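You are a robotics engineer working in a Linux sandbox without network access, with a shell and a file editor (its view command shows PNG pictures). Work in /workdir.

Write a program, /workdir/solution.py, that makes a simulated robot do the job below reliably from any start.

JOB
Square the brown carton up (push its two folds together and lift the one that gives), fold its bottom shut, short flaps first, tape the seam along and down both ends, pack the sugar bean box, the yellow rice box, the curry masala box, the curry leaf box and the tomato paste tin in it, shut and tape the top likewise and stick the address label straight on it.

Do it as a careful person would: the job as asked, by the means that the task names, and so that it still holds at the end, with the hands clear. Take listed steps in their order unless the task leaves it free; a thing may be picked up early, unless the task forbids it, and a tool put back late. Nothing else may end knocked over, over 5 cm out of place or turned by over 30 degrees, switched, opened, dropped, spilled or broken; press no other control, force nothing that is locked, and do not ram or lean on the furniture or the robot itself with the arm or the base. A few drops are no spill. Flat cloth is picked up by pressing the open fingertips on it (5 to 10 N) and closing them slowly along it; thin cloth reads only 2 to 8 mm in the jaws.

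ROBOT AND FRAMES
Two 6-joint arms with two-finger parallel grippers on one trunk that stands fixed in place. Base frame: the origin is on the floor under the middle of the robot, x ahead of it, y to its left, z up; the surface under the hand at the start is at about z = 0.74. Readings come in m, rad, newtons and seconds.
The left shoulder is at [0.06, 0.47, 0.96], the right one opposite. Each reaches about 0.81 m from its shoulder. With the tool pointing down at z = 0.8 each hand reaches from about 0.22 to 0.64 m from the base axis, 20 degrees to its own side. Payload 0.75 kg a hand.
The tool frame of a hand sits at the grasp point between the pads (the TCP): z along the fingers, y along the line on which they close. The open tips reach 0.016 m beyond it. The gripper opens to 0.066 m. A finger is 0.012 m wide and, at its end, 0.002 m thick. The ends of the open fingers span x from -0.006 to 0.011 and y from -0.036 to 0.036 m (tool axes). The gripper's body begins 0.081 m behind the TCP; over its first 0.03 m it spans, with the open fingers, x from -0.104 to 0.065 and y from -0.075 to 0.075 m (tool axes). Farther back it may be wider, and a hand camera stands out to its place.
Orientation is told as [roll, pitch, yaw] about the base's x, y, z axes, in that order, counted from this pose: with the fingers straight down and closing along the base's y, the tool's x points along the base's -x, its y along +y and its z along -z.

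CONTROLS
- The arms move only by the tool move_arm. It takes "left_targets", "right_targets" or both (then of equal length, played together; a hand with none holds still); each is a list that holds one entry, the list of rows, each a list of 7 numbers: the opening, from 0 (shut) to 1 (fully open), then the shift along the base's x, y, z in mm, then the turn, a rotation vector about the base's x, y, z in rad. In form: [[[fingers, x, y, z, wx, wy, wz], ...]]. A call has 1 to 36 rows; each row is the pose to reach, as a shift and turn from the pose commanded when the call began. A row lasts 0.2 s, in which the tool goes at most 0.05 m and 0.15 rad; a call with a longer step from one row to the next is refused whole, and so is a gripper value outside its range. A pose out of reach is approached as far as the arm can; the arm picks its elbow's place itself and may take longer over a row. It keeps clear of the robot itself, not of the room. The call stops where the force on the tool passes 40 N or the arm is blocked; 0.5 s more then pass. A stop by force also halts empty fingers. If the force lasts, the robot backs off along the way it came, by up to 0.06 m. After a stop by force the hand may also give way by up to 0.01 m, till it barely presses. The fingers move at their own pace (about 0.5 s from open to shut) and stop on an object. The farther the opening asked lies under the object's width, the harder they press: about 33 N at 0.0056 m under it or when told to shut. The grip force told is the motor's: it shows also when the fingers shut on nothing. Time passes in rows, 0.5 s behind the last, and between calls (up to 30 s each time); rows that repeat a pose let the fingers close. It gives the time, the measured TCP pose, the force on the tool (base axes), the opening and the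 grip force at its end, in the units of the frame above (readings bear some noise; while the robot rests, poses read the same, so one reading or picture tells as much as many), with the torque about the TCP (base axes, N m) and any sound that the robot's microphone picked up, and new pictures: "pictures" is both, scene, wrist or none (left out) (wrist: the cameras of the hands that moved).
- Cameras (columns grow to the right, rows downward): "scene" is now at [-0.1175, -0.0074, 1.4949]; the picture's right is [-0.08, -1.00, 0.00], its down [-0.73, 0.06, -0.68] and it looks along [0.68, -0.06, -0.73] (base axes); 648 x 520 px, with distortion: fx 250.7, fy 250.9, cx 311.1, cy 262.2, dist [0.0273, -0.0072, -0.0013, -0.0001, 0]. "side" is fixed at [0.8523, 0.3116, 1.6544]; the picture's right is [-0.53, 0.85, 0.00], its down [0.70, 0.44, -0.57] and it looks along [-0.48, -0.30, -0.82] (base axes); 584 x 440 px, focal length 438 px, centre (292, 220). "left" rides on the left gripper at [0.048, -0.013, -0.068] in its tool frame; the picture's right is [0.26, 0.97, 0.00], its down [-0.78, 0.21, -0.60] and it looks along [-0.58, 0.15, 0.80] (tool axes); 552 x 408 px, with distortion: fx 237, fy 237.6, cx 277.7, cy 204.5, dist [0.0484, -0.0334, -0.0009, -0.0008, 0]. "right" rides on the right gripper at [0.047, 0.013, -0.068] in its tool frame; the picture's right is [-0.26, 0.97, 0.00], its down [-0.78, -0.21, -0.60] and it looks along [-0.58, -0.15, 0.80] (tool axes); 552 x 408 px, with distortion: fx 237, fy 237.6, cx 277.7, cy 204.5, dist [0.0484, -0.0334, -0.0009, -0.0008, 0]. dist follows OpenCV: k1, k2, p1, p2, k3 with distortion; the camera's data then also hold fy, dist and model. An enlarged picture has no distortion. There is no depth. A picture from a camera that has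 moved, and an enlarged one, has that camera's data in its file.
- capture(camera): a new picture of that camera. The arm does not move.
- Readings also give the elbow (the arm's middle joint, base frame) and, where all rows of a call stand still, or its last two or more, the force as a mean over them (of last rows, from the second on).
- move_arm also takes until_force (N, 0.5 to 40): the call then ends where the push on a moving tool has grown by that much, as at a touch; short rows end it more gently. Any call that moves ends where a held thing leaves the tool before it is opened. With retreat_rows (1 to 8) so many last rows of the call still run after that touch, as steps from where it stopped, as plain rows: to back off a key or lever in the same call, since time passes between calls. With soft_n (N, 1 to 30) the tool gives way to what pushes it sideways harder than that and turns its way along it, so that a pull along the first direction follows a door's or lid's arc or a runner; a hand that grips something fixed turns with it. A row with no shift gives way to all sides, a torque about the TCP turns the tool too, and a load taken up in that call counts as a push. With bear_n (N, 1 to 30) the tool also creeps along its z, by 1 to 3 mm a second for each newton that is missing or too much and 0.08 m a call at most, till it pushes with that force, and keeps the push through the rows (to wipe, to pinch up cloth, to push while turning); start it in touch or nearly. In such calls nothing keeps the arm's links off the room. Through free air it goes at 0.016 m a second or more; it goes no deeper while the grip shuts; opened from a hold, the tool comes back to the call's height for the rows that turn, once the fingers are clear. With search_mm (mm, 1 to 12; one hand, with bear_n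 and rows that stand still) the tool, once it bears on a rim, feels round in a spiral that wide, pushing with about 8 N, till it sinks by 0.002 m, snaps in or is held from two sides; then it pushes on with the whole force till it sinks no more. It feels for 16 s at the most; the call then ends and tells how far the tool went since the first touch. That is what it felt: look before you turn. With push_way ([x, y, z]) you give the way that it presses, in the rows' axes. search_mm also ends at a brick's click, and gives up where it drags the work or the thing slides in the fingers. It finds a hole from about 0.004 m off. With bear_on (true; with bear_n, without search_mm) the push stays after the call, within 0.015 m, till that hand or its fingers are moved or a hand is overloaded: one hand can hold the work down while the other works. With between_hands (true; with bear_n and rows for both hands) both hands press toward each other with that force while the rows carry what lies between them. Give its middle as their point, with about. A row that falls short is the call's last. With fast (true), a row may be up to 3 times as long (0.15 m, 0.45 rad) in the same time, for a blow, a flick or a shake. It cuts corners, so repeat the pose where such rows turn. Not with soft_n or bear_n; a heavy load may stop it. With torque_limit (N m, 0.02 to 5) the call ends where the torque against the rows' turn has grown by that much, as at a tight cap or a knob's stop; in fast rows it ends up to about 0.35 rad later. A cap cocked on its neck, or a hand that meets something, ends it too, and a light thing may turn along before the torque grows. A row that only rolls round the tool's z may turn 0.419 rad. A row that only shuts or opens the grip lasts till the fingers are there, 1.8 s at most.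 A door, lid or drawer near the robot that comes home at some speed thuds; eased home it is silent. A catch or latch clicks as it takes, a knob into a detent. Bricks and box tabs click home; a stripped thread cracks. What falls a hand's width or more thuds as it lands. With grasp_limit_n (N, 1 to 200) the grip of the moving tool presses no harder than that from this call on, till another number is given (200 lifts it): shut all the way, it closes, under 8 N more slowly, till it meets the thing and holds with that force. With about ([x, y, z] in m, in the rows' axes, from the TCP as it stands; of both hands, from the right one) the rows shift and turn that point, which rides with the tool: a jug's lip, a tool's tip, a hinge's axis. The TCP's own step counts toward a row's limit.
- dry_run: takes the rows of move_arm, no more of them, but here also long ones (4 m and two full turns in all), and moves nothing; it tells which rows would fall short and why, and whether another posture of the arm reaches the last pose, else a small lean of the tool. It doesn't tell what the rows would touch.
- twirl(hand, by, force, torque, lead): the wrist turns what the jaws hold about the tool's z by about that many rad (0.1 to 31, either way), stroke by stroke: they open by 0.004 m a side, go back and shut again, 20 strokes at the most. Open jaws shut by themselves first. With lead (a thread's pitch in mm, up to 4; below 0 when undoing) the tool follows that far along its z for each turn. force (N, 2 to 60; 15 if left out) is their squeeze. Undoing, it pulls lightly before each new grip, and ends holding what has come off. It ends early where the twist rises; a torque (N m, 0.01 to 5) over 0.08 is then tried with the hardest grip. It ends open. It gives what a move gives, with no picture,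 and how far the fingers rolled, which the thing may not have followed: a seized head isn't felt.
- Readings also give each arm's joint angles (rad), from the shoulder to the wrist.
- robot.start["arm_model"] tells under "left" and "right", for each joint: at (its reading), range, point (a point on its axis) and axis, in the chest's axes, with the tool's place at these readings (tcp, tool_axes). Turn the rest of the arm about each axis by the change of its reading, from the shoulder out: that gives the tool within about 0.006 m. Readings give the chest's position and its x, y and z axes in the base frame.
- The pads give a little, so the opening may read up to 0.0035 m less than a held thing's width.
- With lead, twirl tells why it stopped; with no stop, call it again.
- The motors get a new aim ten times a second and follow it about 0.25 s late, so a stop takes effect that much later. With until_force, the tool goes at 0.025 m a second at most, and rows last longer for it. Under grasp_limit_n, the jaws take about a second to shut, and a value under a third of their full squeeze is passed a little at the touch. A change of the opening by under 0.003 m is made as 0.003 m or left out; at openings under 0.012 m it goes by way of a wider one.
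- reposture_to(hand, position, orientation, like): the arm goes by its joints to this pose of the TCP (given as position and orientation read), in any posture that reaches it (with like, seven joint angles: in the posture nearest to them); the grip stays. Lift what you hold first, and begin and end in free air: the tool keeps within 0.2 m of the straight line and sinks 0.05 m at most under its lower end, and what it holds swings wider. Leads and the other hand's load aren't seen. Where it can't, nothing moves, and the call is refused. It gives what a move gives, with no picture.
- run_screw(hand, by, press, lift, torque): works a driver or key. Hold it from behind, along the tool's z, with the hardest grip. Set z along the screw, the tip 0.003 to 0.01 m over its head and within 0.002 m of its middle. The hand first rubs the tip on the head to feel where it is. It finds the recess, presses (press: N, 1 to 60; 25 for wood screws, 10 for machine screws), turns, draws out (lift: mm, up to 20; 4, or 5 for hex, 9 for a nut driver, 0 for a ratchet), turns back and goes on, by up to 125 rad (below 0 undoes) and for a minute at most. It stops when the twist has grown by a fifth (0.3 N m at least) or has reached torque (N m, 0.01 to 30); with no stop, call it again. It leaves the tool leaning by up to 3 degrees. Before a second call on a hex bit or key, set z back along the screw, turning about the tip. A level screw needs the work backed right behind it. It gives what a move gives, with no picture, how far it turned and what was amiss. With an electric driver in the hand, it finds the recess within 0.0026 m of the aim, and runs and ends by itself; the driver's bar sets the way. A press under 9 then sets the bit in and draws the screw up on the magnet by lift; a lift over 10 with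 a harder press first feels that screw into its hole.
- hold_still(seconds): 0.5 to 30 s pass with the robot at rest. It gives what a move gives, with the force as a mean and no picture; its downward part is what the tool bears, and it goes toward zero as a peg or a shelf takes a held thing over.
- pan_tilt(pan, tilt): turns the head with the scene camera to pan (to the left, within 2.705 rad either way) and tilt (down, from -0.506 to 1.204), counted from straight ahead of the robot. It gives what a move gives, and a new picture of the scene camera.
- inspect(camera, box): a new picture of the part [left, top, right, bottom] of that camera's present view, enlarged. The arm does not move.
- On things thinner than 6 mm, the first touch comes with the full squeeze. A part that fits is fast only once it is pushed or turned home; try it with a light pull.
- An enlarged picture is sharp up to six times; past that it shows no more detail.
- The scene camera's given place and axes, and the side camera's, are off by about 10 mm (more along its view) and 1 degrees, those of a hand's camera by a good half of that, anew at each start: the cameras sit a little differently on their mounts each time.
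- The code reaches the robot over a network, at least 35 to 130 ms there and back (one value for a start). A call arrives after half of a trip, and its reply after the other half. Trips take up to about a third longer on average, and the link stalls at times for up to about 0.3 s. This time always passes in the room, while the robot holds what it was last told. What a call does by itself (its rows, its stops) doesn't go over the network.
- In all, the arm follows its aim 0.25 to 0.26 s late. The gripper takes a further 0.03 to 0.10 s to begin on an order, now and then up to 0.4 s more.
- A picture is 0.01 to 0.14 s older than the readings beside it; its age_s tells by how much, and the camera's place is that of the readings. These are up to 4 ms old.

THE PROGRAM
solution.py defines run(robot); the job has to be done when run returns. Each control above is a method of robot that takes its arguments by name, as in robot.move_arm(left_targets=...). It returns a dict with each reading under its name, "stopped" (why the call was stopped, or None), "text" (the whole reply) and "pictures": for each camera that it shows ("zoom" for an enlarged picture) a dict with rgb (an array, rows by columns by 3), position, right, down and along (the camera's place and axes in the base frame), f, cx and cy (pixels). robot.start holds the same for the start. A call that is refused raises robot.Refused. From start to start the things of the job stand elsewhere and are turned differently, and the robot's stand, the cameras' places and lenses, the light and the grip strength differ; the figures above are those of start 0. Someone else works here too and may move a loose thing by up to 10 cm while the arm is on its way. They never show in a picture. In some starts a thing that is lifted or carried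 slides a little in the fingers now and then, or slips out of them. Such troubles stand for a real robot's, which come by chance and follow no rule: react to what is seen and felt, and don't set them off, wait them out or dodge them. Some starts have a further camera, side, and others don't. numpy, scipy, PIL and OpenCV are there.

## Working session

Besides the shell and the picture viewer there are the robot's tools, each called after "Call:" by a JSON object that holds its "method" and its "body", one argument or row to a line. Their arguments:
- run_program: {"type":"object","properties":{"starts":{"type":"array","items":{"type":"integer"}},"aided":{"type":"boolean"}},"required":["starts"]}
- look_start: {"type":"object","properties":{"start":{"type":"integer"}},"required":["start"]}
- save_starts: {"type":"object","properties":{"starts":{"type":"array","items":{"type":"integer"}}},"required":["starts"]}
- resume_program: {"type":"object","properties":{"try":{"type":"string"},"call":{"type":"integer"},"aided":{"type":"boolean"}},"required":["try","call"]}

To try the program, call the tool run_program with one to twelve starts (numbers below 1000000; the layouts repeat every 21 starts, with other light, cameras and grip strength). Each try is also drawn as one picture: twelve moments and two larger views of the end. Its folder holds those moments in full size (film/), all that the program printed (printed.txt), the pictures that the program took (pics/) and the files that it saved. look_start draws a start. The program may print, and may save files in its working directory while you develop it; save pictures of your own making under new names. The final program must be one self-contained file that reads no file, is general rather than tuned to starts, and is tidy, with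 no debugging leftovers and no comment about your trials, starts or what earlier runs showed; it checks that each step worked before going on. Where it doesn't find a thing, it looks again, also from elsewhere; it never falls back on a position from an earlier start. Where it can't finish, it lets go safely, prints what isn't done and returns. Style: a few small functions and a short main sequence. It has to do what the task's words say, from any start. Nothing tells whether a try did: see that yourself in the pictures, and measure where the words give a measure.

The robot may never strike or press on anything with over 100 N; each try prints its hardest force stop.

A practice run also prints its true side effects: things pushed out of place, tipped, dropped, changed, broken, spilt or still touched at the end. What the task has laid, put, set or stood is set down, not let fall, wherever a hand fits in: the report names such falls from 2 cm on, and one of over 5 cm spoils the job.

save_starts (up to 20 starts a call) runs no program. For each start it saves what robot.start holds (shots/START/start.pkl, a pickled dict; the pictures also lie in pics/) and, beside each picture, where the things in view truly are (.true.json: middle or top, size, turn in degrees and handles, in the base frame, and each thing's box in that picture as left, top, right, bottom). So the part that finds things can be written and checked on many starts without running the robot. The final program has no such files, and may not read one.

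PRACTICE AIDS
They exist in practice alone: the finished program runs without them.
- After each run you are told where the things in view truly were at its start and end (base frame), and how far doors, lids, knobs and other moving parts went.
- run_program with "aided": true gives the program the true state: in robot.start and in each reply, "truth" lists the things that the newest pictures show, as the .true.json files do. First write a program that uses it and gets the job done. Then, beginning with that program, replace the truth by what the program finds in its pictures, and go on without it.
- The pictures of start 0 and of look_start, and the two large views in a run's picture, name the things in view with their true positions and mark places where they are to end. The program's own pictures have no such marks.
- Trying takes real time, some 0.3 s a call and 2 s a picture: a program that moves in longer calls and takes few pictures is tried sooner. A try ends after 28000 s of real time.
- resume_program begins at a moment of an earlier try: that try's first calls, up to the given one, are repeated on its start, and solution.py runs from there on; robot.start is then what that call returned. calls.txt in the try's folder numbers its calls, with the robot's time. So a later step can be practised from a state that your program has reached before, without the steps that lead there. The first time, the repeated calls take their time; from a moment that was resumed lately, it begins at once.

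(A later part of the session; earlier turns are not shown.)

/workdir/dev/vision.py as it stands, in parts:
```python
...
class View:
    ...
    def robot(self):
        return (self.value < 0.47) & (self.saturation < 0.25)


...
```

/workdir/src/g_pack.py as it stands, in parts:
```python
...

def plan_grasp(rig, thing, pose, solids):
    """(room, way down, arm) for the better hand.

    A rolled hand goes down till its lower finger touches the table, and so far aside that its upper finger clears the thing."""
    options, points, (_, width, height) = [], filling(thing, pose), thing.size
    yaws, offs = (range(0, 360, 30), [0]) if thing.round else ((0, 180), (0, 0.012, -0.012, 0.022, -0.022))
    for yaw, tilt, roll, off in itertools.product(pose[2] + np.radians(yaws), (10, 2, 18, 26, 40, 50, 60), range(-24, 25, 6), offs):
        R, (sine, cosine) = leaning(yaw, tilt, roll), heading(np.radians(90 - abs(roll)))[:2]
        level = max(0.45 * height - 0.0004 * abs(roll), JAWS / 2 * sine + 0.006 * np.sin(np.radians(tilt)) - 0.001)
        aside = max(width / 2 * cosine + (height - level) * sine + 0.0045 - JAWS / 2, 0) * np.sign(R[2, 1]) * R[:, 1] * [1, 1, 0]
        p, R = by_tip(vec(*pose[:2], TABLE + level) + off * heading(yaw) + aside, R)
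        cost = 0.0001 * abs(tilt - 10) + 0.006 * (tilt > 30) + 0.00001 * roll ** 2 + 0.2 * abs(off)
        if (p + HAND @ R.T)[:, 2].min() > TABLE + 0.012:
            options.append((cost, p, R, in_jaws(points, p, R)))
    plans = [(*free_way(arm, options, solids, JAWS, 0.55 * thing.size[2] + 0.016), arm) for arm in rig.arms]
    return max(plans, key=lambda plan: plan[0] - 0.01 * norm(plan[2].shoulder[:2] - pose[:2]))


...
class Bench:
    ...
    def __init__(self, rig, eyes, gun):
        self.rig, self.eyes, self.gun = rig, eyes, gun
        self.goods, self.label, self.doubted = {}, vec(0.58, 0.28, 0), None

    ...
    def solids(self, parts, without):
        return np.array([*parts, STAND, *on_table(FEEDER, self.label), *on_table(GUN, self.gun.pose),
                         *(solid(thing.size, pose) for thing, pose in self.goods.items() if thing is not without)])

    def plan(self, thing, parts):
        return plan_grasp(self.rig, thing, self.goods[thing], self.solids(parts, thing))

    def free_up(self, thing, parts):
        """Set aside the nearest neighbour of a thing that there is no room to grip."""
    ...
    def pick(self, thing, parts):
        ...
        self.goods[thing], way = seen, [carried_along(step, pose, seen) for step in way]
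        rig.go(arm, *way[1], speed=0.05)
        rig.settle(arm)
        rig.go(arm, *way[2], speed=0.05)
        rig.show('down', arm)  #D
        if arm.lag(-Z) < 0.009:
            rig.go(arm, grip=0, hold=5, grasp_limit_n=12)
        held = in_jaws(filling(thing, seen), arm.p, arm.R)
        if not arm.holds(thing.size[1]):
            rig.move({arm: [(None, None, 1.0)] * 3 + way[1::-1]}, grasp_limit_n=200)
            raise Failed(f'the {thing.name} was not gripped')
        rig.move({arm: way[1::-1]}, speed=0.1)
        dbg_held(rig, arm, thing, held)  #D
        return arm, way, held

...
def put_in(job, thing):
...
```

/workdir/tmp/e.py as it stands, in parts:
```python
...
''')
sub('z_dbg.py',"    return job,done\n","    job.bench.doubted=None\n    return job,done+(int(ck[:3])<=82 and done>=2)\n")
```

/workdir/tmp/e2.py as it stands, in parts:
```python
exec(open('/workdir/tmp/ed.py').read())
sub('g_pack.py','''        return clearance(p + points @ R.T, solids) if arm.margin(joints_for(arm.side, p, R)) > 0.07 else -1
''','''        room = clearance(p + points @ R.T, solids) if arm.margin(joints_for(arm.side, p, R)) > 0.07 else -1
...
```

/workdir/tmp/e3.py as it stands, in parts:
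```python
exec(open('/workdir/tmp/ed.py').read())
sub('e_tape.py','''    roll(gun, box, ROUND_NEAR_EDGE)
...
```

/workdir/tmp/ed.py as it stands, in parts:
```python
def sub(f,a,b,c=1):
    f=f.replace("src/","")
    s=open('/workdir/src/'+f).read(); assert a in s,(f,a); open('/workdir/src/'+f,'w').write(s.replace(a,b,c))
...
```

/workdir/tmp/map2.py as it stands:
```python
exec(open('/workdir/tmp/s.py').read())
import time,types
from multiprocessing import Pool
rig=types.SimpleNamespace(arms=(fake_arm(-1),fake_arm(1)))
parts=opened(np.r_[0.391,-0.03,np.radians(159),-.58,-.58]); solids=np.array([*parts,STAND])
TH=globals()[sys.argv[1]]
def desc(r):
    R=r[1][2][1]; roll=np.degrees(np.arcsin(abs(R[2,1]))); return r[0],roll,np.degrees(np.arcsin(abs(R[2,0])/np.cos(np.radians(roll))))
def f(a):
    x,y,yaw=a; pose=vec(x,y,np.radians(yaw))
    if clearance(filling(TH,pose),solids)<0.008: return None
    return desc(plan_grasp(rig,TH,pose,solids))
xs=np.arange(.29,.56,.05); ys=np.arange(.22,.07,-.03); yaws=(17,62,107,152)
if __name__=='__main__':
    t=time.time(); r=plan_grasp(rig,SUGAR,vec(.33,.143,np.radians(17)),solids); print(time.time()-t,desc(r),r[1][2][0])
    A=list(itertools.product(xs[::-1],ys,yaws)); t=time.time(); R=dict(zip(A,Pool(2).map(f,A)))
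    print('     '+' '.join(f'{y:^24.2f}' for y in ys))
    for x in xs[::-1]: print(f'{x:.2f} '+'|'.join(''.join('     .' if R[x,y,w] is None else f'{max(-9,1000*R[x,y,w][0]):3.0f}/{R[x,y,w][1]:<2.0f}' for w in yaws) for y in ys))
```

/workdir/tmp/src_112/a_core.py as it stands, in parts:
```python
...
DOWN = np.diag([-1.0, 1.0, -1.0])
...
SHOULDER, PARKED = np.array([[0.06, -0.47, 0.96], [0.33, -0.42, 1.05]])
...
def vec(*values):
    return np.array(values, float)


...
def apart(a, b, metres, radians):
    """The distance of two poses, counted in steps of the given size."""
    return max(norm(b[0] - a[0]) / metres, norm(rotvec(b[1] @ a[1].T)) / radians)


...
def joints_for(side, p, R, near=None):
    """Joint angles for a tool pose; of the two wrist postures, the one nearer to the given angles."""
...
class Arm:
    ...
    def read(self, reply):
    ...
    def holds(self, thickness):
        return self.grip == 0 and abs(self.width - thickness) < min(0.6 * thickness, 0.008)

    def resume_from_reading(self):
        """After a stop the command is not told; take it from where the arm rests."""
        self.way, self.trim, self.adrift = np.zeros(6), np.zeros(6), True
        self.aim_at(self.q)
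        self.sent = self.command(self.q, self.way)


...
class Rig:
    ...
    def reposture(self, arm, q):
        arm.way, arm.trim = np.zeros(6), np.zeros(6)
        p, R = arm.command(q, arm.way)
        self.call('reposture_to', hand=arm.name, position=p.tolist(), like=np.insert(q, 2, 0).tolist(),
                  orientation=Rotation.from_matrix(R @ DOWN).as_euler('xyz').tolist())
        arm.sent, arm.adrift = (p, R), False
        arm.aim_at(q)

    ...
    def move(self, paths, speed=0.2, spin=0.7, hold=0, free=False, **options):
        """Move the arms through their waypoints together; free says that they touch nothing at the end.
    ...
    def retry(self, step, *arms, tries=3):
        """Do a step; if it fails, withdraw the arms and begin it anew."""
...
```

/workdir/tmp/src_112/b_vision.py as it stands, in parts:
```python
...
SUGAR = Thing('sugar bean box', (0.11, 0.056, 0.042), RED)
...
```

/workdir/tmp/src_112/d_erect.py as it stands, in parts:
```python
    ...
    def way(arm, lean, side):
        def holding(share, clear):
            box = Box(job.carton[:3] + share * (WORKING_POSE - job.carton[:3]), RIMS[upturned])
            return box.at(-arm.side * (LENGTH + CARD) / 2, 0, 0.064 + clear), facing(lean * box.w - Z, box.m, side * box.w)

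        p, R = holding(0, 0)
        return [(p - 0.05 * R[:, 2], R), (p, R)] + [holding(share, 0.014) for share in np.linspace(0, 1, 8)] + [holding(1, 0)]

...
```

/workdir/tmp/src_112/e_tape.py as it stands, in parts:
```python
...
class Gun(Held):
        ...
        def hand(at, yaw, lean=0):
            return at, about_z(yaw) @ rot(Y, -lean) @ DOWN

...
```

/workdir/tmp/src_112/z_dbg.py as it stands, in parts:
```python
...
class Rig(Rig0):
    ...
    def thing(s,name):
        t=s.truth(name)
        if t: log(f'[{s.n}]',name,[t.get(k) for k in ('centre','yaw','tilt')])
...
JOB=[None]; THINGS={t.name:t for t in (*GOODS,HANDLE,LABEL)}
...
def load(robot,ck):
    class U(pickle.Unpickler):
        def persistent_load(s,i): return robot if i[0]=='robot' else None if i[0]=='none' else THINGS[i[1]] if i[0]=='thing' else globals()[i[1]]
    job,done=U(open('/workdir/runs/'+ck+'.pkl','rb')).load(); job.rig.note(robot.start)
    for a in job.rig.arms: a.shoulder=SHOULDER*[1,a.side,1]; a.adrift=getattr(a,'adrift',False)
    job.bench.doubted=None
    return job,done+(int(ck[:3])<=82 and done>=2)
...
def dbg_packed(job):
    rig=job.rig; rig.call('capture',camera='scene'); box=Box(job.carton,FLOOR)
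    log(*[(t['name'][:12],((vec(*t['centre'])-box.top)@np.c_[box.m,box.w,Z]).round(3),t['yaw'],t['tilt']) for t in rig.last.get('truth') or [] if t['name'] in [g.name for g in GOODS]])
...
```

Call:
{"method": "resume_program", "body": {
  "try": "112_start128",
  "call": 326,
  "aided": true
}}

```text
start 128: the program ran to its end; ended at 764 s after 141 calls; force stops 0; side effects: none; picture: runs/116_start128/film.png
truly, at the start (base frame, m): brown carton middle [0.361, -0.011, 0.742], turned -81.0 degrees; sugar bean box middle [0.286, 0.218, 0.761], turned 17.0 degrees; brown carton inside top [0.317, -0.018, 0.828], turned -81.0 degrees; yellow rice box middle [0.464, 0.317, 0.761], turned -90.0 degrees; curry masala box middle [0.504, 0.194, 0.755], turned -90.0 degrees; curry leaf box middle [0.293, 0.375, 0.754], turned 109.0 degrees; tomato paste tin middle [0.293, -0.354, 0.759], turned -59.0 degrees; address label middle [0.635, 0.08, 0.815], turned -104.0 degrees; brown carton back wall middle [0.389, -0.179, 0.752], turned to 178.0 degrees (shut 90.0, open 0.0); brown carton back bottom flap middle [0.296, -0.194, 0.752], turned to 0.0 degrees (shut 90.0, open 0.0); brown carton front bottom flap middle [0.268, -0.027, 0.742], turned to 0.0 degrees (shut 90.0, open 0.0); brown carton left wall middle [0.355, 0.024, 0.749], turned to 2.0 degrees (shut 90.0, open 0.0); brown carton left bottom flap middle [0.266, 0.009, 0.749], turned to 0.0 degrees (shut 90.0, open 0.0); brown carton back top flap middle [0.481, -0.163, 0.752], turned to 0.0 degrees (shut 90.0, open 0.0); brown carton front top flap middle [0.453, 0.004, 0.742], turned to 0.0 degrees (shut 90.0, open 0.0); brown carton left top flap middle [0.444, 0.038, 0.749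], turned to 0.0 degrees (shut 90.0, open 0.0)
truly, at the end (base frame, m): brown carton middle [0.355, -0.112, 0.792], turned 160.0 degrees; sugar bean box middle [0.319, -0.004, 0.768], turned -107.0 degrees; brown carton inside top [0.385, -0.03, 0.748], turned 160.0 degrees; yellow rice box middle [0.388, -0.032, 0.766], turned -110.0 degrees; curry masala box middle [0.317, -0.007, 0.804], turned -113.0 degrees; curry leaf box middle [0.388, -0.008, 0.801], turned -109.0 degrees; tomato paste tin middle [0.357, -0.075, 0.805], turned 10.0 degrees; address label middle [0.635, 0.08, 0.815], turned -104.0 degrees; red tape gun middle [0.39, -0.473, 0.769], turned -8.0 degrees; brown carton front top flap middle [0.347, -0.134, 0.879], turned to -34.1 degrees (shut 90.0, open 0.0); brown carton back top flap middle [0.418, 0.077, 0.878], turned to -35.7 degrees (shut 90.0, open 0.0); leaflet middle [0.676, -0.334, 0.873], turned -86.0 degrees; brown carton left top flap middle [0.496, -0.071, 0.882], turned to -0.0 degrees (shut 90.0, open 0.0); brown carton right top flap middle [0.268, 0.013, 0.882], turned to 0.0 degrees (shut 90.0, open 0.0)
truly, parts that move: brown carton back wall turns from 90 (shut) to 0 (open) degrees: 178 at the start, 45 to 178 on the way, 92.2 at the end; brown carton back bottom flap turns from 90 (shut) to 0 (open) degrees: 0 at the start, -1.5 to 90.4 on the way, 90.2 at the end; brown carton front bottom flap turns from 90 (shut) to 0 (open) degrees: 0 at the start, -1.5 to 90.3 on the way, 90.1 at the end; brown carton left wall turns from 90 (shut) to 0 (open) degrees: 2 at the start, 2 to 135 on the way, 87.8 at the end; brown carton left bottom flap turns from 90 (shut) to 0 (open) degrees: 0 at the start, -1.8 to 143.8 on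 the way, 89.9 at the end; brown carton back top flap turns from 90 (shut) to 0 (open) degrees: 0 at the start, -63.4 to 2.6 on the way, -35.7 at the end; brown carton front top flap turns from 90 (shut) to 0 (open) degrees: 0 at the start, -63.1 to 3 on the way, -34.1 at the end; brown carton left top flap turns from 90 (shut) to 0 (open) degrees: 0 at the start, 0 to 0 on the way, -0 at the end
```

```bash
cd /workdir; cut -c1-230 runs/116_start128/log.txt | head -50; tail -2 runs/116_start128/log.txt
```

```text
see opened [ 0.3904 -0.0302] [160.  -33.6 -34.5] 1.51 
[319]  ftf=-34 ktf=-36 ltf=-0 rtf=0 ([0.365, -0.115, 0.792], 159.0, 90)
sugar bean box [0.3298 0.1442 0.3171] left 0.0087
  seen [0.3275 0.1429 0.3184] 0.97
[324] sugar bean box [[0.33, 0.144, 0.761], 18.0, 0]
[326] down l p[0.351 0.149 0.769] dp[0 1 1] dR[ 0.2  0.  -0.1] f[ 2  3 10] w0.0661 q[ 0.6  0.7  1.8  0.7  0.9 -2.8]
[327] slack left 0.024
   in hand [30.  3. 26.] 63.0 64 0.0571
drop -0.0215
aside [0.32   0.2    1.1038] 0.029
   in hand [30.  4. 27.] 96.0 57 0.0571
[337] set l p[0.336 0.218 0.773] dp[ 3 -3  6] dR[-0.6 -0.1  1.1] f[-4  0 18] w0.0588 q[ 0.5  0.4  2.3  1.4  0.5 -2.8]
   in hand [16.  1.  4.] 63.0 7 0.0588
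[341] TROUBLE there is no room to put the sugar bean box in put_in:2054
[341]  l p[0.331 0.418 1.044] dp[ 1 -2 -6] dR[ 0.2  0.9 -0.2] f[ 0 -1 -4] w0.0647 q[ 0.2 -0.3  1.9  0.   1.5  0.2]
[341]  r p[ 0.331 -0.42   1.05 ] dp[1 0 0] dR[-0.   0.2 -0.1] f[1 0 0] w0.0333 q[ 0.2 -0.3  1.9 -0.   1.5  0.2]
[342]  ftf=-34 ktf=-36 ltf=-0 rtf=0 ([0.365, -0.115, 0.792], 159.0, 90)
see opened [ 0.3903 -0.0301] [160.  -33.6 -34.3] 1.57 
[343]  ftf=-34 ktf=-36 ltf=-0 rtf=0 ([0.365, -0.115, 0.792], 159.0, 90)
sugar bean box [0.3281 0.2092 1.1306] left 0.0096
  seen [0.3272 0.2102 1.1394] 0.93
[348] sugar bean box [[0.328, 0.209, 0.761], 65.0, 0]
[352] down l p[0.327 0.215 0.775] dp[-1  3 -1] dR[ 0.3  0.  -0. ] f[-1 -1  3] w0.0647 q[ 0.8  0.5  2.  -0.2  0.8  2.2]
[353] slack left 0.023
   in hand [-1. -1.  0.] 64.0 24 0.0552
drop 0.0094
   in hand [ 1. -0. -2.] -111.0 11 0.0552
[360] set l p[ 0.337 -0.016  0.786] dp[-1  0 -1] dR[0.3 0.  0. ] f[-2  4  4] w0.0552 q[ 0.9  1.1  0.8  0.3  1.5 -1. ]
   in hand [-0. -1. -1.] -110.0 16 0.0552
[362] slack left 0.034
see opened [ 0.3904 -0.0301] [160.  -33.6 -34.6] 1.55 
[366]  ftf=-34 ktf=-36 ltf=-0 rtf=0 ([0.365, -0.115, 0.792], 159.0, 90)
yellow rice box [0.4623 0.3176 1.5747] left 0.01
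  seen [0.4624 0.3172 1.5727] 0.95
[371] yellow rice box [[0.464, 0.317, 0.761], -90.0, 0]
[373] slack left 0.024
[375] down l p[0.463 0.316 0.777] dp[1 1 1] dR[-0.1 -0.   0.1] f[ 1 -1  4] w0.0652 q[ 0.3  0.5  1.8  0.2  0.8 -1.5]
   in hand [0. 2. 0.] -89.0 0 0.0552
drop 0.01
   in hand [ 1. -0. -1.] -110.0 0 0.0552
[380] slack left 0.022
[384] set l p[ 0.389 -0.035  0.782] dp[0 0 0] dR[-0.3 -0.2 -0.3] f[2 0 4] w0.0552 q[ 0.9  1.1  0.8  0.2  1.2 -1. ]
   in hand [ 0. -0. -2.] -110.0 0 0.0552
[386] slack left 0.036
see opened [ 0.3804 -0.0272] [160.3 -33.5 -34.6] 1.59 
[390]  ftf=-34 ktf=-36 ltf=-0 rtf=0 ([0.355, -0.112, 0.792], 160.0, 90)
curry masala box [0.5027 0.1947 1.5815] left 0.01
  seen [0.5031 0.1943 1.5752] 1.06
[395] curry masala box [[0.504, 0.194, 0.755], -90.0, 0]
[397] down l p[0.503 0.192 0.771] dp[ 0 -1  1] dR[-0.1 -0.2 -0.4] f[-4  2  2] w0.0652 q[ 0.5  0.8  1.4  0.2  0.9 -1.2]
[453] slack right 0.027
('sugar bean b', array([0.066, 0.001, 0.021]), -107.0, 0) ('yellow rice ', array([-0.009, -0.002,  0.019]), -110.0, 4) ('curry masala', array([ 0.066, -0.002,  0.057]), -113.0, 0) ('curry leaf b', array([-0.001,  0.021,  0.054]), -109.0, 4) ('tomato paste', array([ 0.006, -0.053,  0.058]), 10.0, 4)
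```

```bash
cd /workdir; cat > tmp/e1.py <<'E'
exec(open('/workdir/tmp/ed.py').read())
sub('g_pack.py','''def plan_grasp(rig, thing, pose, solids):
    """(room, way down, arm) for the better hand.
''','''def plan_grasp(rig, thing, pose, solids, missed):
    """(room, way down, arm) for the better hand, shunning the poses in which it has missed.
''')
sub('g_pack.py','''        cost = 0.0001 * abs(tilt - 10) + 0.006 * (tilt > 30) + 0.00001 * roll ** 2 + 0.2 * abs(off)
''','''        cost = (0.0001 * abs(tilt - 10) + 0.006 * (tilt > 30) + 0.00001 * roll ** 2 + 1600 * np.prod(thing.size) * abs(off)
                + 0.004 * sum(apart((p, R), miss, 0.04, 0.15) < 1 for miss in missed))
''')
sub('g_pack.py','''self.goods, self.label, self.doubted = {}, vec(0.58, 0.28, 0), None''','''self.goods, self.label, self.doubted, self.missed = {}, vec(0.58, 0.28, 0), None, []''')
sub('g_pack.py','''self.solids(parts, thing))

    def free_up''','''self.solids(parts, thing), self.missed)

    def free_up''')
sub('g_pack.py','''        if not arm.holds(thing.size[1]):
            rig.move({arm: [(None, None, 1.0)] * 3''','''        if not arm.holds(thing.size[1]):
            self.missed.append(way[2])
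            rig.move({arm: [(None, None, 1.0)] * 3''')
sub('z_dbg.py','''job.bench.doubted=None''','''job.bench.doubted=None; job.bench.missed=[]''')
E
python3 tmp/e1.py; sed -i 's/plan_grasp(rig,TH,pose,solids)/plan_grasp(rig,TH,pose,solids,[])/; s/np.radians(17)),solids)/np.radians(17)),solids,[])/' tmp/map2.py; python3 tmp/map2.py SUGAR; grep -n "def put_down" -B2 -A45 src/e_tape.py; sed -n 488,502p runs/112_start131/calls.txt
```

```text
0.8205978870391846 (np.float64(0.009709211699241715), np.float64(12.0), np.float64(50.0)) [0.339 0.144 0.768]
               0.22                     0.19                     0.16                     0.13                     0.10          
0.54  10/0  10/0  10/0  10/0 | 10/0  10/0  10/0  10/0 | 10/6  10/0  10/0  10/0 | 10/12 10/0  10/6  10/6 | 10/24  9/12 10/12  9/18
0.49  10/0  10/0  10/0  10/0 | 10/0  10/0  10/0  10/0 | 10/0  10/0  10/0  10/6 | 10/12 10/18 10/6  10/18| 10/18 10/0      .  8/24
0.44  10/0  10/0  10/0  10/0 | 10/0  10/0  10/0  10/0 | 10/6  10/0  10/0  10/12| 10/12 10/0  10/18 10/24|     .     .     . -9/0 
0.39  10/0  10/0  10/0  10/0 | 10/6  10/6  10/6  10/6 |  9/12  9/6  10/12  9/18|     .     .     .  2/24|     .     .     .     .
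0.34  10/0  10/0  10/6  10/0 | 10/6  10/6  10/6  10/0 | 10/18 10/18 10/24  9/6 |     .     .     .  8/18|     .     .     .     .
0.29  10/0  10/0  10/0  10/0 | 10/6  10/0  10/6  10/6 |  9/12 10/0  10/6  10/18|  4/24     .     .     .|     .     .     .     .
156-        return support
157-
158:    def put_down(self):
159-        rig, arm = self.rig, self.arm
160-        p, R, q = self.lying(self.roomy(self.home))
161-        rig.sweep(arm, CARRY)
162-        rig.sweep(arm, q)
163-        rig.go(arm, p + 0.012 * Z, speed=0.06, free=True)
164-        rig.settle(arm)
165-        with contextlib.suppress(Failed):
166-            rig.go(arm, p - 0.003 * Z, speed=0.03)
167-            arm.load = NO_LOAD
168-            rig.go(arm, p)
169-        arm.load = NO_LOAD
170-        rig.snap(); rig.thing('gun'); rig.show('down', arm)  #D
171-        rig.go(arm, grip=0.8, hold=2)
172-        rig.shift(arm, 0.06 * Z, speed=0.08)
173-        rig.park(arm)
174-
175-
176-def roll(gun, box, points, into=0 * X, press=0.0, least=-0.001):
177-    """Take the roller through points, pressing into a face so that the hand is held back by at least so much."""
178-    rig, arm, deeper = gun.rig, gun.arm, 0.0
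179-
180-    def to(point):
181-        p, R = gun.upright(box, *point)
182-        rig.go(arm, p + deeper * into, R, speed=0.04, spin=0.4, hold=1)
183-        dbg_roll(gun, box, point)  #D
184-        if norm(gun.lag(np.eye(3))) > 0.04:
185-            raise Failed('the roller is stuck')
186-
187-    to(points[0])
188-    if gun.lag(into) < least:
189-        raise Failed('the roller does not bear on the carton')
190-    missing = press - gun.lag(into)
191-    if missing > 0.001:
192-        deeper = min(missing + 0.001, 0.01)
193-        to(points[0])
194-    for point in points[1:]:
195-        to(point)
196-
197-
198-def climb_edge(gun, box):
199-    """Roll up over the far edge and bear down just behind it, since the tape parts where it is left to span a long gap.
200-
201-    The carton may have slid where its wall is felt late, and the soft arm may hang low."""
202-    wall, hang = (gun.roller(gun.arm.p, gun.arm.R) - box.at(-0.122)) @ box.m, np.clip(gun.lag(Z), 0, 0.01)
203-    landing = 0.007 + max(wall, 0) / 2
488 824.6 s move_arm
489 826.0 s move_arm
490 828.3 s move_arm
491 831.1 s move_arm
492 831.8 s move_arm
493 833.6 s move_arm
494 835.6 s reposture_to
495 838.6 s move_arm
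496 841.8 s move_arm
497 843.2 s move_arm
498 845.5 s reposture_to
499 845.5 s inspect
500 846.1 s inspect
501 851.3 s move_arm
502 851.3 s capture
```

```bash
cd /workdir; cat > tmp/exp.py <<'E'
def run(robot):
    if robot.start['t']>800:
        print(robot.start['text']); robot.capture(camera='right'); robot.capture(camera='scene'); return
    job,done=load(robot,'113_start128/ck316'); JOB[0]=job
    for a in job.rig.arms:
        a.resume_from_reading(); job.rig.reposture(a,joints_for(a.side, PARKED * [1, a.side, 1], DOWN))
    job.rig.retry(lambda: put_in(job, SUGAR), tries=5); dbg_packed(job)
E
./x.sh tmp/exp.py; sed -n 1,157p src/e_tape.py
```

```text
# ---------------------------------------------------------------- taping

ROLLER = vec(0.232, -0.036, 0.003)
GUN_WIDTH, GUN_DEPTH = 0.022, 0.029
CARRY = vec(0.2, -0.45, 2.3, 0, 0.5, -2.6)

# Places of the roller: along the seam, above it, the handle's lean, and a shift and cant that offset the arm's sideways give.
BEFORE_WALL = (-0.016, -0.04, 3)
ON_FAR_WALL = [(0.016, up, 3, 0.004) for up in (-0.04, -0.012)]
ON_SEAM = [(along, -0.011, lean, -0.006, cant) for along, lean, cant in ((0.08, 10, 3.3), (0.16, 15, 3.3), (0.24, 25, 2.5))]
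ROUND_NEAR_EDGE = [(0.256, -0.002, 25), (0.27, -0.004, 30), (0.274, -0.008, 45), (0.266, -0.016, 58), (0.248, -0.016, 58)]
ON_NEAR_WALL = [(0.226, -0.018, 58), (0.226, -0.035, 58), (0.226, -0.058, 57),
                (0.228, -0.058, 50), (0.231, -0.058, 44), (0.234, -0.058, 38), (0.238, -0.058, 32)]
OFF_WALL = [(0.29, -0.045, 35), (0.31, 0.03, 50)]


class Held:
    """A thing in a hand, with its origin and axes in the tool's."""

    def tool_pose(self, origin, axes):
        R = axes @ self.axes.T
        return origin - R @ self.origin, R


class Gun(Held):
    """The tape gun, for the right hand. Its axes: along the handle, towards the roll, and up as it lies."""

    def __init__(self, rig, eyes):
        self.rig, self.eyes, self.arm = rig, eyes, rig.right
        self.pose = self.home = self.side = None
        self.touched = False

    def seek(self):
        """Find the gun; its home is where someone else last put it."""
        last = vec(0.42, -0.36, TABLE) if self.pose is None else on_table([0.06 * X], self.pose)[0]
        pose, self.side = self.eyes.seek('tape gun', find_gun, 0.3, [last], PLACES[::-1])
        if self.home is None or (not self.touched and moved(self.pose, pose, 0.05) > 0.025):
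            self.home = pose
        self.pose, self.touched = pose, False
        log('gun lies', pose, self.side, 'home', self.home); self.rig.thing('gun')  #D

    @staticmethod
    def roomy(pose):
        """The pose, moved ahead if the leaning hand would have no room between the gun and the robot's stand."""
        return pose + (0.335 - pose[0]) * heading(pose[2]) if pose[0] < 0.32 else pose

    def lead_by_handle(self, way, speed):
        """Pinch the handle from above at the first pose of a way, either way round, follow the way and let go."""
        rig, arm = self.rig, self.arm
        ways = [[(p, R @ about_z(about)) for p, R in [(way[0][0] - 0.06 * way[0][1][:, 2], way[0][1])] + way] for about in (0, np.pi)]
        way = max(ways, key=lambda way: min(arm.posture(way)[1], 0.2))
        rig.reach(arm, way, 0.8, height=1.03)
        self.touched = True
        closing = way[1][1][:, 1]
        rig.pinch({arm: way[1:2]}, GUN_WIDTH * norm(closing[:2]) + GUN_DEPTH * abs(closing[2]))
        rig.move({arm: way[2:]}, speed=speed, spin=0.5)
        rig.show('led', arm); rig.snap(); rig.thing('gun')  #D
        let_go(rig, arm)
        self.seek()

    def turn_over(self, goal):
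        """Lift the gun by its handle's end till it hangs, turn it, and tip it over its roller to lie hub up, heading for the goal."""
        def hand(at, yaw, lean=0):
            return at, about_z(yaw) @ rot(Y, -lean) @ DOWN

        arm, length, start = self.arm, 0.283, on_table([vec(-0.04, 0, GUN_LEVEL)], self.pose)[0]
        end = on_table([vec((0.28 - goal[0]) / np.cos(goal[2]), 0, GUN_LEVEL + 0.004)], goal)[0]
        half_turn, high = np.pi * (self.side < 0), TABLE + length + 0.05
        arc = [hand(end + length * ((1 - np.cos(a)) * heading(goal[2]) + (np.sin(a) - 0.1 * np.sin(a) ** 4) * Z), goal[2], 25 * np.sin(a))
               for a in np.radians(np.linspace(90, 0, 10))]
        lifted, middle = (arm.within(vec(*at[:2], high), 0.45) for at in (start, (start + arc[0][0]) / 2))
        stretch = np.arcsin(min(norm(start - arm.within(start, 0.55)) / 0.2, 0.7)) * np.cross(arm.outward(start), Z)
        spin = wrap(goal[2] + half_turn - self.pose[2])
        self.lead_by_handle([(start, turn(stretch) @ hand(start, self.pose[2])[1]), hand(lifted, self.pose[2])]
                            + [hand(middle, self.pose[2] + t * spin) for t in (0.25, 0.5, 0.75, 1)]
                            + [(p, R @ about_z(half_turn)) for p, R in [(vec(*arc[0][0][:2], high), arc[0][1])] + arc], 0.07)

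    def bring(self, goal):
        """Get the lying gun to a pose, hub up."""
        if self.side < 0 or abs(wrap(goal[2] - self.pose[2])) > 0.7 or norm((self.pose - self.arm.shoulder)[:2]) > 0.56:
            self.turn_over(goal)
        if self.side > 0 and moved(self.pose, goal, 0.05) > 0.015:
            self.lead_by_handle([(vec(*pose[:2], TABLE + GUN_LEVEL), about_z(pose[2]) @ DOWN) for pose in (self.pose, goal)], 0.04)
        if self.side < 0 or moved(self.pose, goal, 0.05) > 0.025:
            raise Failed('the tape gun did not get to its place')

    def bring_home(self):
        self.seek()
        self.bring(self.home)

    def upright(self, box, along, up, lean, across=0.0, cant=0.0):
        """The tool pose for a place of the roller, counted from the far end of the seam."""
        axes = rot(box.m, cant) @ rot(box.w, -lean) @ np.column_stack([-Z, -box.m, -box.w])
        return self.tool_pose(box.at(along - 0.122, across, up + 0.0025) - axes @ ROLLER, axes)

    def roller(self, p, R):
        return p + R @ (self.origin + self.axes @ ROLLER)

    def lag(self, way):
        arm = self.arm
        return (self.roller(arm.aim_p, arm.aim_R) - self.roller(arm.p, arm.R)) @ way

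    def lying(self, pose):
        """The hand's pose on the lying gun, and a posture above it from which the wrist can turn the gun upright."""
        origin, axes = vec(*pose[:2], TABLE + GUN_LEVEL), about_z(pose[2])
        for tilt in (0, 3, -3, 6, -6, 9, -9, 12, -12):
            p, R = self.tool_pose(origin, rot(axes[:, 0], tilt) @ axes)
            q, margin = self.arm.posture([(p + 0.05 * Z, R), (p, R)], lambda q: q[3] + q[5] < 0)
            if margin > 0.07:
                return p, R, q
        raise Failed('the tape gun is out of reach')

    def take(self):
        """Grip the handle leaning, so that it comes to rest against the palm."""
        rig, arm = self.rig, self.arm
        self.seek()
        self.bring(self.roomy(self.home))
        self.axes = tool(rot(Y, -44) @ -Z, -Y).T
        self.origin = self.axes @ vec(-0.04, 0, 0.006)
        p, R, q = self.lying(self.pose)
        rig.go(arm, grip=0.8)
        rig.assume(arm, CARRY)
        rig.assume(arm, q)
        rig.go(arm, p, R, speed=0.08, free=True)
        seen, support = track_gun(self.eyes.scene(vec(*self.pose[:2], TABLE) + 0.06 * heading(self.pose[2]), 0.2), self.pose)
        log('gun at hand', self.pose, seen, round(support, 2)); rig.thing('gun')  #D
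        if support < 0.3 or moved(self.pose, seen, 0.05) > 0.015:
            raise Failed('the tape gun has been moved')
        self.touched = True
        rig.pinch({arm: [(p, R)]}, GUN_WIDTH)
        arm.load = (4.0, self.origin + self.axes @ vec(0.11, 0.005, 0))
        rig.shift(arm, 0.05 * Z, speed=0.06)
        rig.sweep(arm, CARRY)
        self.origin, self.axes = rot(Y, -5) @ self.origin, rot(Y, -5) @ self.axes
        if not arm.holds(GUN_WIDTH):
            raise Failed('the tape gun slipped')

    def measure(self):
        """See how the gun has settled in the fingers; gives how much of its outline was found."""
        arm = self.arm

        def held(x):
            return turn(x[3:]) @ self.origin + x[:3], turn(x[3:]) @ self.axes

        def shape(x):
            origin, axes = held(x)
            return [arm.p + (origin + part @ axes.T) @ arm.R.T for part in GUN_RED]

        view = self.eyes.scene(np.concatenate(shape(np.zeros(6))).mean(0), 0.2)
        x, support = fit([view], [view.colour(*RED, value=0.15)], shape, np.zeros(6), vec(0.004, 0.002, 0.004, 0.01, 0.1, 0.01),
                         (0.025, 0.012, 0.006, 0.004))
        dbg_gun(self, view, shape(x), held(x), x, support)  #D
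        self.origin, self.axes = held(x)
        return support
```

Call:
{"method": "resume_program", "body": {
  "try": "112_start128",
  "call": 326,
  "aided": true
}}

```text
start 128: the program ran to its end; ended at 620 s after 61 calls; force stops 0; side effects: none; picture: runs/117_start128/film.png
truly, at the start (base frame, m): brown carton middle [0.361, -0.011, 0.742], turned -81.0 degrees; sugar bean box middle [0.286, 0.218, 0.761], turned 17.0 degrees; brown carton inside top [0.317, -0.018, 0.828], turned -81.0 degrees; yellow rice box middle [0.464, 0.317, 0.761], turned -90.0 degrees; curry masala box middle [0.504, 0.194, 0.755], turned -90.0 degrees; curry leaf box middle [0.293, 0.375, 0.754], turned 109.0 degrees; tomato paste tin middle [0.293, -0.354, 0.759], turned -59.0 degrees; address label middle [0.635, 0.08, 0.815], turned -104.0 degrees; brown carton back wall middle [0.389, -0.179, 0.752], turned to 178.0 degrees (shut 90.0, open 0.0); brown carton back bottom flap middle [0.296, -0.194, 0.752], turned to 0.0 degrees (shut 90.0, open 0.0); brown carton front bottom flap middle [0.268, -0.027, 0.742], turned to 0.0 degrees (shut 90.0, open 0.0); brown carton left wall middle [0.355, 0.024, 0.749], turned to 2.0 degrees (shut 90.0, open 0.0); brown carton left bottom flap middle [0.266, 0.009, 0.749], turned to 0.0 degrees (shut 90.0, open 0.0); brown carton back top flap middle [0.481, -0.163, 0.752], turned to 0.0 degrees (shut 90.0, open 0.0); brown carton front top flap middle [0.453, 0.004, 0.742], turned to 0.0 degrees (shut 90.0, open 0.0); brown carton left top flap middle [0.444, 0.038, 0.749], turned to 0.0 degrees (shut 90.0, open 0.0)
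truly, at the end (base frame, m): brown carton middle [0.365, -0.115, 0.792], turned 159.0 degrees; sugar bean box middle [0.331, -0.014, 0.768], turned -110.0 degrees; brown carton inside top [0.395, -0.033, 0.748], turned 159.0 degrees; yellow rice box middle [0.464, 0.317, 0.761], turned -90.0 degrees; curry masala box middle [0.504, 0.194, 0.755], turned -90.0 degrees; curry leaf box middle [0.293, 0.375, 0.754], turned 109.0 degrees; tomato paste tin middle [0.293, -0.354, 0.759], turned -59.0 degrees; address label middle [0.635, 0.08, 0.815], turned -104.0 degrees; red tape gun middle [0.39, -0.473, 0.769], turned -8.0 degrees; brown carton front top flap middle [0.356, -0.137, 0.879], turned to -34.1 degrees (shut 90.0, open 0.0); brown carton back top flap middle [0.428, 0.074, 0.878], turned to -35.7 degrees (shut 90.0, open 0.0); leaflet middle [0.676, -0.334, 0.873], turned -86.0 degrees; brown carton left top flap middle [0.506, -0.075, 0.882], turned to -0.0 degrees (shut 90.0, open 0.0); brown carton right top flap middle [0.278, 0.01, 0.882], turned to 0.0 degrees (shut 90.0, open 0.0)
truly, parts that move: brown carton back wall turns from 90 (shut) to 0 (open) degrees: 178 at the start, 92.2 to 178 on the way, 92.2 at the end; brown carton back bottom flap turns from 90 (shut) to 0 (open) degrees: 0 at the start, 0 to 90.3 on the way, 90.2 at the end; brown carton front bottom flap turns from 90 (shut) to 0 (open) degrees: 0 at the start, 0 to 90.2 on the way, 90.2 at the end; brown carton left wall turns from 90 (shut) to 0 (open) degrees: 2 at the start, 2 to 87.8 on the way, 87.8 at the end; brown carton left bottom flap turns from 90 (shut) to 0 (open) degrees: 0 at the start, 0 to 90 on the way, 90 at the end; brown carton back top flap turns from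 90 (shut) to 0 (open) degrees: 0 at the start, -35.7 to 0 on the way, -35.7 at the end; brown carton front top flap turns from 90 (shut) to 0 (open) degrees: 0 at the start, -34.1 to 0 on the way, -34.1 at the end; brown carton left top flap turns from 90 (shut) to 0 (open) degrees: 0 at the start, 0 to 0 on the way, -0 at the end
```

Call:
{"method": "resume_program", "body": {
  "try": "112_start131",
  "call": 496
}}

```text
start 131: the program ran to its end; ended at 842 s after 2 calls; force stops 1, the hardest at 44 N; side effects: none; picture: runs/118_start131/film.png
truly, at the start (base frame, m): brown carton middle [0.451, 0.085, 0.742], turned -81.0 degrees; sugar bean box middle [0.434, 0.272, 0.761], turned -175.0 degrees; brown carton inside top [0.407, 0.078, 0.828], turned -81.0 degrees; yellow rice box middle [0.271, 0.239, 0.761], turned -56.0 degrees; curry masala box middle [0.317, 0.415, 0.755], turned 169.0 degrees; curry leaf box middle [0.436, 0.432, 0.754], turned 42.0 degrees; tomato paste tin middle [0.244, -0.338, 0.759], turned -107.0 degrees; address label middle [0.675, 0.171, 0.815], turned -126.0 degrees; brown carton front bottom flap middle [0.358, 0.071, 0.742], turned to 0.0 degrees (shut 90.0, open 0.0); brown carton back bottom flap middle [0.384, -0.097, 0.752], turned to 0.0 degrees (shut 90.0, open 0.0); brown carton left bottom flap middle [0.357, 0.106, 0.749], turned to 0.0 degrees (shut 90.0, open 0.0); brown carton back wall middle [0.477, -0.083, 0.752], turned to 178.0 degrees (shut 90.0, open 0.0); brown carton left wall middle [0.446, 0.12, 0.749], turned to 2.0 degrees (shut 90.0, open 0.0); brown carton front top flap middle [0.544, 0.099, 0.742], turned to 0.0 degrees (shut 90.0, open 0.0); brown carton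 back top flap middle [0.569, -0.069, 0.752], turned to 0.0 degrees (shut 90.0, open 0.0); brown carton left top flap middle [0.535, 0.133, 0.749], turned to 0.0 degrees (shut 90.0, open 0.0)
truly, at the end (base frame, m): brown carton middle [0.364, -0.119, 0.792], turned 157.0 degrees; sugar bean box middle [0.328, -0.01, 0.768], turned -113.0 degrees; brown carton inside top [0.399, -0.04, 0.748], turned 157.0 degrees; yellow rice box middle [0.397, -0.043, 0.764], turned -114.0 degrees; curry masala box middle [0.327, -0.01, 0.804], turned 69.0 degrees; curry leaf box middle [0.399, -0.015, 0.8], turned -113.0 degrees; tomato paste tin middle [0.371, -0.079, 0.804], turned -37.0 degrees; address label middle [0.675, 0.171, 0.815], turned -126.0 degrees; brown carton front top flap middle [0.382, -0.08, 0.843], turned to 89.9 degrees (shut 90.0, open 0.0); brown carton left top flap middle [0.468, -0.071, 0.839], turned to 90.1 degrees (shut 90.0, open 0.0); brown carton left wall middle [0.508, -0.087, 0.792], turned to 87.8 degrees (shut 90.0, open 0.0); brown carton back top flap middle [0.41, 0.003, 0.843], turned to 90.3 degrees (shut 90.0, open 0.0); brown carton right top flap middle [0.324, -0.006, 0.839], turned to 90.0 degrees (shut 90.0, open 0.0); brown carton front bottom flap middle [0.382, -0.08, 0.742], turned to 90.0 degrees (shut 90.0, open 0.0); brown carton left bottom flap middle [0.468, -0.071, 0.745], turned to 89.7 degrees (shut 90.0, open 0.0)
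truly, parts that move: brown carton front bottom flap turns from 90 (shut) to 0 (open) degrees: 0 at the start, -1.4 to 90.3 on the way, 90 at the end; brown carton back bottom flap turns from 90 (shut) to 0 (open) degrees: 0 at the start, -1.4 to 90.4 on the way, 90 at the end; brown carton left bottom flap turns from 90 (shut) to 0 (open) degrees: 0 at the start, -0.3 to 151.2 on the way, 89.7 at the end; brown carton back wall turns from 90 (shut) to 0 (open) degrees: 178 at the start, 45 to 178 on the way, 92.2 at the end; brown carton left wall turns from 90 (shut) to 0 (open) degrees: 2 at the start, 2 to 135 on the way, 87.8 at the end; brown carton front top flap turns from 90 (shut) to 0 (open) degrees: 0 at the start, -64.5 to 90.3 on the way, 89.9 at the end; brown carton back top flap turns from 90 (shut) to 0 (open) degrees: 0 at the start, -62.6 to 90.3 on the way, 90.3 at the end; brown carton left top flap turns from 90 (shut) to 0 (open) degrees: 0 at the start, 0 to 146.6 on the way, 90.1 at the end
t: 841.8
left_position: [0.3425, 0.4148, 1.0512]
left_orientation: [0.005, -0.035, -0.038]
left_contact_force: [1.7, -0.8, 0.9]
left_torque: [0.08, 0.18, 0.01]
left_gripper_width: 0.0658
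left_grip_force: 0.0
left_joint angles: [0.201, -0.257, 0.0, 1.874, -0.01, 1.491, 0.162]
left_elbow: [0.0421, 0.474, 1.2648]
right_position: [0.4044, -0.359, 1.0844]
right_orientation: [-0.705, 0.033, 2.091]
right_contact_force: [-0.2, 0.5, 1.3]
right_torque: [-0.06, 0.12, 0.05]
right_gripper_width: 0.0
right_grip_force: 25.2
right_joint angles: [0.22, -0.407, 0.0, 2.054, 0.232, 0.819, -1.984]
right_elbow: [-0.003, -0.4841, 1.2591]
right joints allow a turn about the tool's z of: [5.061, -1.047]
chest position: [0.0, -0.0, 0.9599]
chest axes: [[1.0, 0.0, 0.0], [0.0, 1.0, 0.0], [0.0, 0.0, 1.0]]
head pan, tilt: [0.166, 0.93]
heard: thud
stops so far: 1, the hardest at 44 N
stopped in row 11 (right hand): the held thing left the tool; the commanded pose is now the measured one
```

```bash
cd /workdir; cut -c1-200 runs/117_start128/log.txt | grep -v "ftf=" | head -30; sed -n 465,497p runs/112_start131/calls.txt | tr '\n' ';'; python3 mont.py 118_start131 'pics/*.png' 2 700; sed -n 203,330p src/e_tape.py
```

```text
see opened [ 0.3904 -0.0303] [160.  -33.5 -34.5] 1.53 
sugar bean box [0.3298 0.1442 0.3173] left 0.01
  seen [0.3279 0.1415 0.3529] 0.8
[324] sugar bean box [[0.33, 0.144, 0.761], 18.0, 0]
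[326] down l p[0.337 0.143 0.768] dp[0 0 0] dR[-0.   0.3 -0.1] f[2 0 3] w0.0661 q[ 0.5  0.9  1.5  0.8  1.4 -2.7]
[327] slack left 0.024
   in hand [7. 1. 4.] 19.0 2 0.0585
drop -1
aside [0.32   0.2    1.9236] 0.028
   in hand [5. 2. 5.] 108.0 2 0.0585
[334]  text: ['left hand : row 9 (row 9: joint 6 at its end (1 is at the shoulder); short by 0.016 m and 0.0 rad)']
[335]  text: ['left hand : row 1 (row 1: joint 6 at its end (1 is at the shoulder); short by 0.023 m and 0.035 rad)']
[336]  text: ['left hand : row 1 (row 1: joint 6 at its end (1 is at the shoulder); short by 0.035 m and 0.035 rad)']
[337]  text: ['left hand : row 1 (row 1: joint 6 at its end (1 is at the shoulder); short by 0.024 m and 0.017 rad)']
[338]  text: ['left hand : row 1 (row 1: joint 6 at its end (1 is at the shoulder); short by 0.028 m and 0.017 rad)']
[339]  text: ['left hand : row 1 (row 1: joint 6 at its end (1 is at the shoulder); short by 0.027 m and 0.017 rad)']
[340]  text: ['left hand : row 1 (row 1: joint 6 at its end (1 is at the shoulder); short by 0.028 m and 0.017 rad)']
[341]  text: ['left hand : row 1 (row 1: joint 6 at its end (1 is at the shoulder); short by 0.026 m and 0.017 rad)']
[342]  text: ['left hand : row 1 (row 1: joint 6 at its end (1 is at the shoulder); short by 0.025 m and 0.017 rad)']
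[342] slack left 0.051
[343]  text: ['left hand : row 1 (row 1: joint 6 at its end (1 is at the shoulder); short by 0.022 m and 0.017 rad)']
[344]  text: ['left hand : row 1 (row 1: joint 6 at its end (1 is at the shoulder); short by 0.023 m and 0.035 rad)']
[345]  text: ['left hand : row 1 (row 1: joint 6 at its end (1 is at the shoulder); short by 0.027 m and 0.035 rad)']
[345] set l p[0.32  0.21  0.821] dp[ 1  0 54] dR[ 0.7  3.7 -1.5] f[-3  3  1] w0.0585 q[ 0.6  0.2  2.6  2.4  0.6 -3. ]
   in hand [5. 1. 5.] 107.0 2 0.0585
[346] TROUBLE the sugar bean box did not get to its place put_in:2061 lay_aside:2039 lay:2018
[346]  l p[0.32  0.21  0.821] dp[ 1  0 54] dR[ 0.7  3.7 -1.5] f[-3  3  1] w0.0585 q[ 0.6  0.2  2.6  2.4  0.6 -3. ]
[346]  r p[ 0.331 -0.42   1.05 ] dp[1 0 0] dR[-0.   0.2 -0.1] f[2 1 0] w0.0333 q[ 0.2 -0.3  1.9 -0.   1.5  0.2]
[347]  fbf=90 kbf=90 ktf=-36 kw=92 rbf=90 rtf=0 rw=88 ([0.365, -0.115, 0.792], 159.0, 90)
[347] slack left 0.054
465 784.7 s move_arm;466 787.1 s move_arm;467 787.9 s move_arm;468 789.4 s move_arm;469 791.2 s move_arm;470 795.0 s reposture_to;471 795.9 s move_arm;472 799.3 s move_arm;473 803.0 s move_arm;474 804.6 s move_arm;475 806.4 s move_arm;476 807.7 s move_arm;477 809.3 s move_arm;478 811.6 s move_arm;479 813.6 s move_arm;480 815.0 s move_arm;481 816.3 s move_arm;482 817.1 s move_arm;483 818.4 s move_arm;484 819.8 s move_arm;485 820.5 s move_arm;486 821.9 s move_arm;487 823.2 s move_arm;488 824.6 s move_arm;489 826.0 s move_arm;490 828.3 s move_arm;491 831.1 s move_arm;492 831.8 s move_arm;493 833.6 s move_arm;494 835.6 s reposture_to;495 838.6 s move_arm;496 841.8 s move_arm;497 843.2 s move_arm;/workdir/runs/118_start131 2
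    landing = 0.007 + max(wall, 0) / 2
    roll(gun, box, [(wall + 0.016, hang - 0.003, 4), (landing, 0.018 + hang / 2, 8)])
    roll(gun, box, [(landing + 0.011, *ON_SEAM[0][1:]), ON_SEAM[0]], -Z, 0.017, least=0.008)


def start_tape(rig, box, gun):
    """Roll the tape up the far wall and onto the seam, while the left hand holds the flaps."""
    p, R = gun.upright(box, -0.034, -0.04, 3)
    rig.sweep(gun.arm, joints_for(gun.arm.side, vec(p[0] - 0.05, p[1] - 0.17, max(p[2] + 0.04, 1.08)), R))
    gun.measure()
    rig.go(gun.arm, *gun.upright(box, -0.034, -0.04, 3), speed=0.1, free=True)
    rig.settle(gun.arm)
    if gun.measure() < 0.3:
        raise Failed('the tape gun does not sit right in the hand')
    rig.sounds = ''
    roll(gun, box, [BEFORE_WALL])
    roll(gun, box, ON_FAR_WALL, box.m, 0.021, least=0.003)
    climb_edge(gun, box)
    if 'rip' not in rig.sounds or 'snap' in rig.sounds:
        raise Failed('the tape did not take hold')


def finish_tape(rig, box, gun):
    """Roll the tape along the seam and down the near wall and cut it; the left hand makes way and pins the carton."""
    left = rig.left
    pin, R = by_tip(box.at(-0.03, 0.058, 0.0025), facing(-Z - 0.4 * box.w - 0.1 * box.m, box.m, box.w), 0)
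    rig.shift(left, 0.05 * Z, speed=0.06)
    rig.shift(left, 0.2 * box.w + 0.04 * Z)
    rig.glide(left, pin + 0.06 * Z + 0.17 * box.w + 0.08 * box.m, R)
    roll(gun, box, ON_SEAM, -Z, 0.017)
    rig.go(left, pin + 0.03 * Z, free=True)
    rig.go(left, pin - 0.027 * Z, speed=0.05)
    rig.show('pin', left); rig.snap(); rig.ang()  #D
    roll(gun, box, ROUND_NEAR_EDGE)
    torn = 'snap' in rig.sounds
    roll(gun, box, ON_NEAR_WALL, -box.m, 0.016)
    rig.show('pinned', left); rig.snap(); rig.ang()  #D
    roll(gun, box, OFF_WALL)
    if torn:
        raise Failed('the tape tore')


def leave_seam(rig, box, gun):
    """Lift both hands off the carton and bring the gun round to its side."""
    left, right = rig.arms
    roller = gun.roller(right.p, right.R) - box.at(-LENGTH / 2)
    behind_wall = roller @ box.m < 0 and roller[2] < 0
    off = -0.15 * box.w - (0.02 + right.lag(box.m)) * box.m if behind_wall else np.clip(0.09 - roller[2], 0, 0.09) * Z
    rig.move({left: [(left.aim_p + 0.095 * Z,)], right: [(right.aim_p + off,)]}, speed=0.08)
    rig.park(left)
    rig.go(right, vec(0.36, -0.28, 1.17), gun.upright(box, 0, 0, 3)[1])


def tape_shows(view, box, end):
    """Whether the wall at one end of the seam (1 near, -1 far) has the tape's stronger colour well down."""
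    def saturation(down, *across):
        points = [box.at(end * (LENGTH + CARD) / 2, side * a, -down) for a in across for side in (1, -1)]
        return np.median(sample(view.saturation, view.project(vec(*points))))

    log('tape', end, [round(float(saturation(d, 0.004, 0.012) - saturation(d, 0.05, 0.06)), 2) for d in (0.005, 0.015, 0.025, 0.035, 0.045, 0.055, 0.065)]); dbg_wall(view, box, end)  #D
    return all(saturation(down, 0.004, 0.012) > saturation(down, 0.05, 0.06) + 0.06 for down in (0.015, 0.03))


def check_tape(job, shape):
    job.see(shape, (90, 90), (90, 55))
    box = Box(job.carton, RIMS[shape])
    dbg_tape(job, shape)  #D
    view = job.eyes.scene(box.top, 0.2)
    log('shut', round(float(box.lightness(view, 0)), 2))  #D
    if box.lightness(view, 0) < 1:
        raise Failed('the tape does not hold the flaps')
    far = job.eyes.glance(job.rig.right, box.at(-LENGTH / 2, 0, -0.025), 0.6 * box.m + 0.3 * box.w - 0.8 * Z, 0.2)
    if not tape_shows(view, box, 1) & tape_shows(far, box, -1):
        raise Failed('the tape does not run down both ends')


def see_held(job, shape):
    """Where the carton stands while the left hand holds it shut, since the hand may have shoved it."""
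    view = job.eyes.scene(Box(job.carton, RIMS[shape]).top, 0.3)
    seen, support = fit([view], [card_mask(view)], shape, np.r_[job.carton[:3], SHUT[:2]], vec(0.02, 0.02, 0.1, 0.01, 0.01))
    log('held', ((seen - job.carton)[:3] * [1000, 1000, 57.3]).round(1), round(support, 2)); job.rig.ang()  #D
    if support > 0.3 and moved(job.carton[:3], seen[:3], 0.12) > 0.009:
        job.carton = seen
    return Box(job.carton, RIMS[shape])


def tape_shut(job, shape):
    """Tape the seam that faces up."""
    rig, gun = job.rig, job.gun
    if rig.parked(rig.left):
        fold_long(job, shape)
    box = see_held(job, shape)
    rig.retry(gun.take, rig.right)
    try:
        if rig.left.lag(-Z) < 0.008:
            rig.shift(rig.left, -0.016 * Z, speed=0.05)
        start_tape(rig, box, gun)
        finish_tape(rig, box, gun)
    finally:
        with contextlib.suppress(Failed):
            leave_seam(rig, box, gun)
        for _ in range(3):
            if rig.right.holds(GUN_WIDTH):
                with contextlib.suppress(Failed):
                    gun.put_down()
        rig.withdraw()
    check_tape(job, shape)
```

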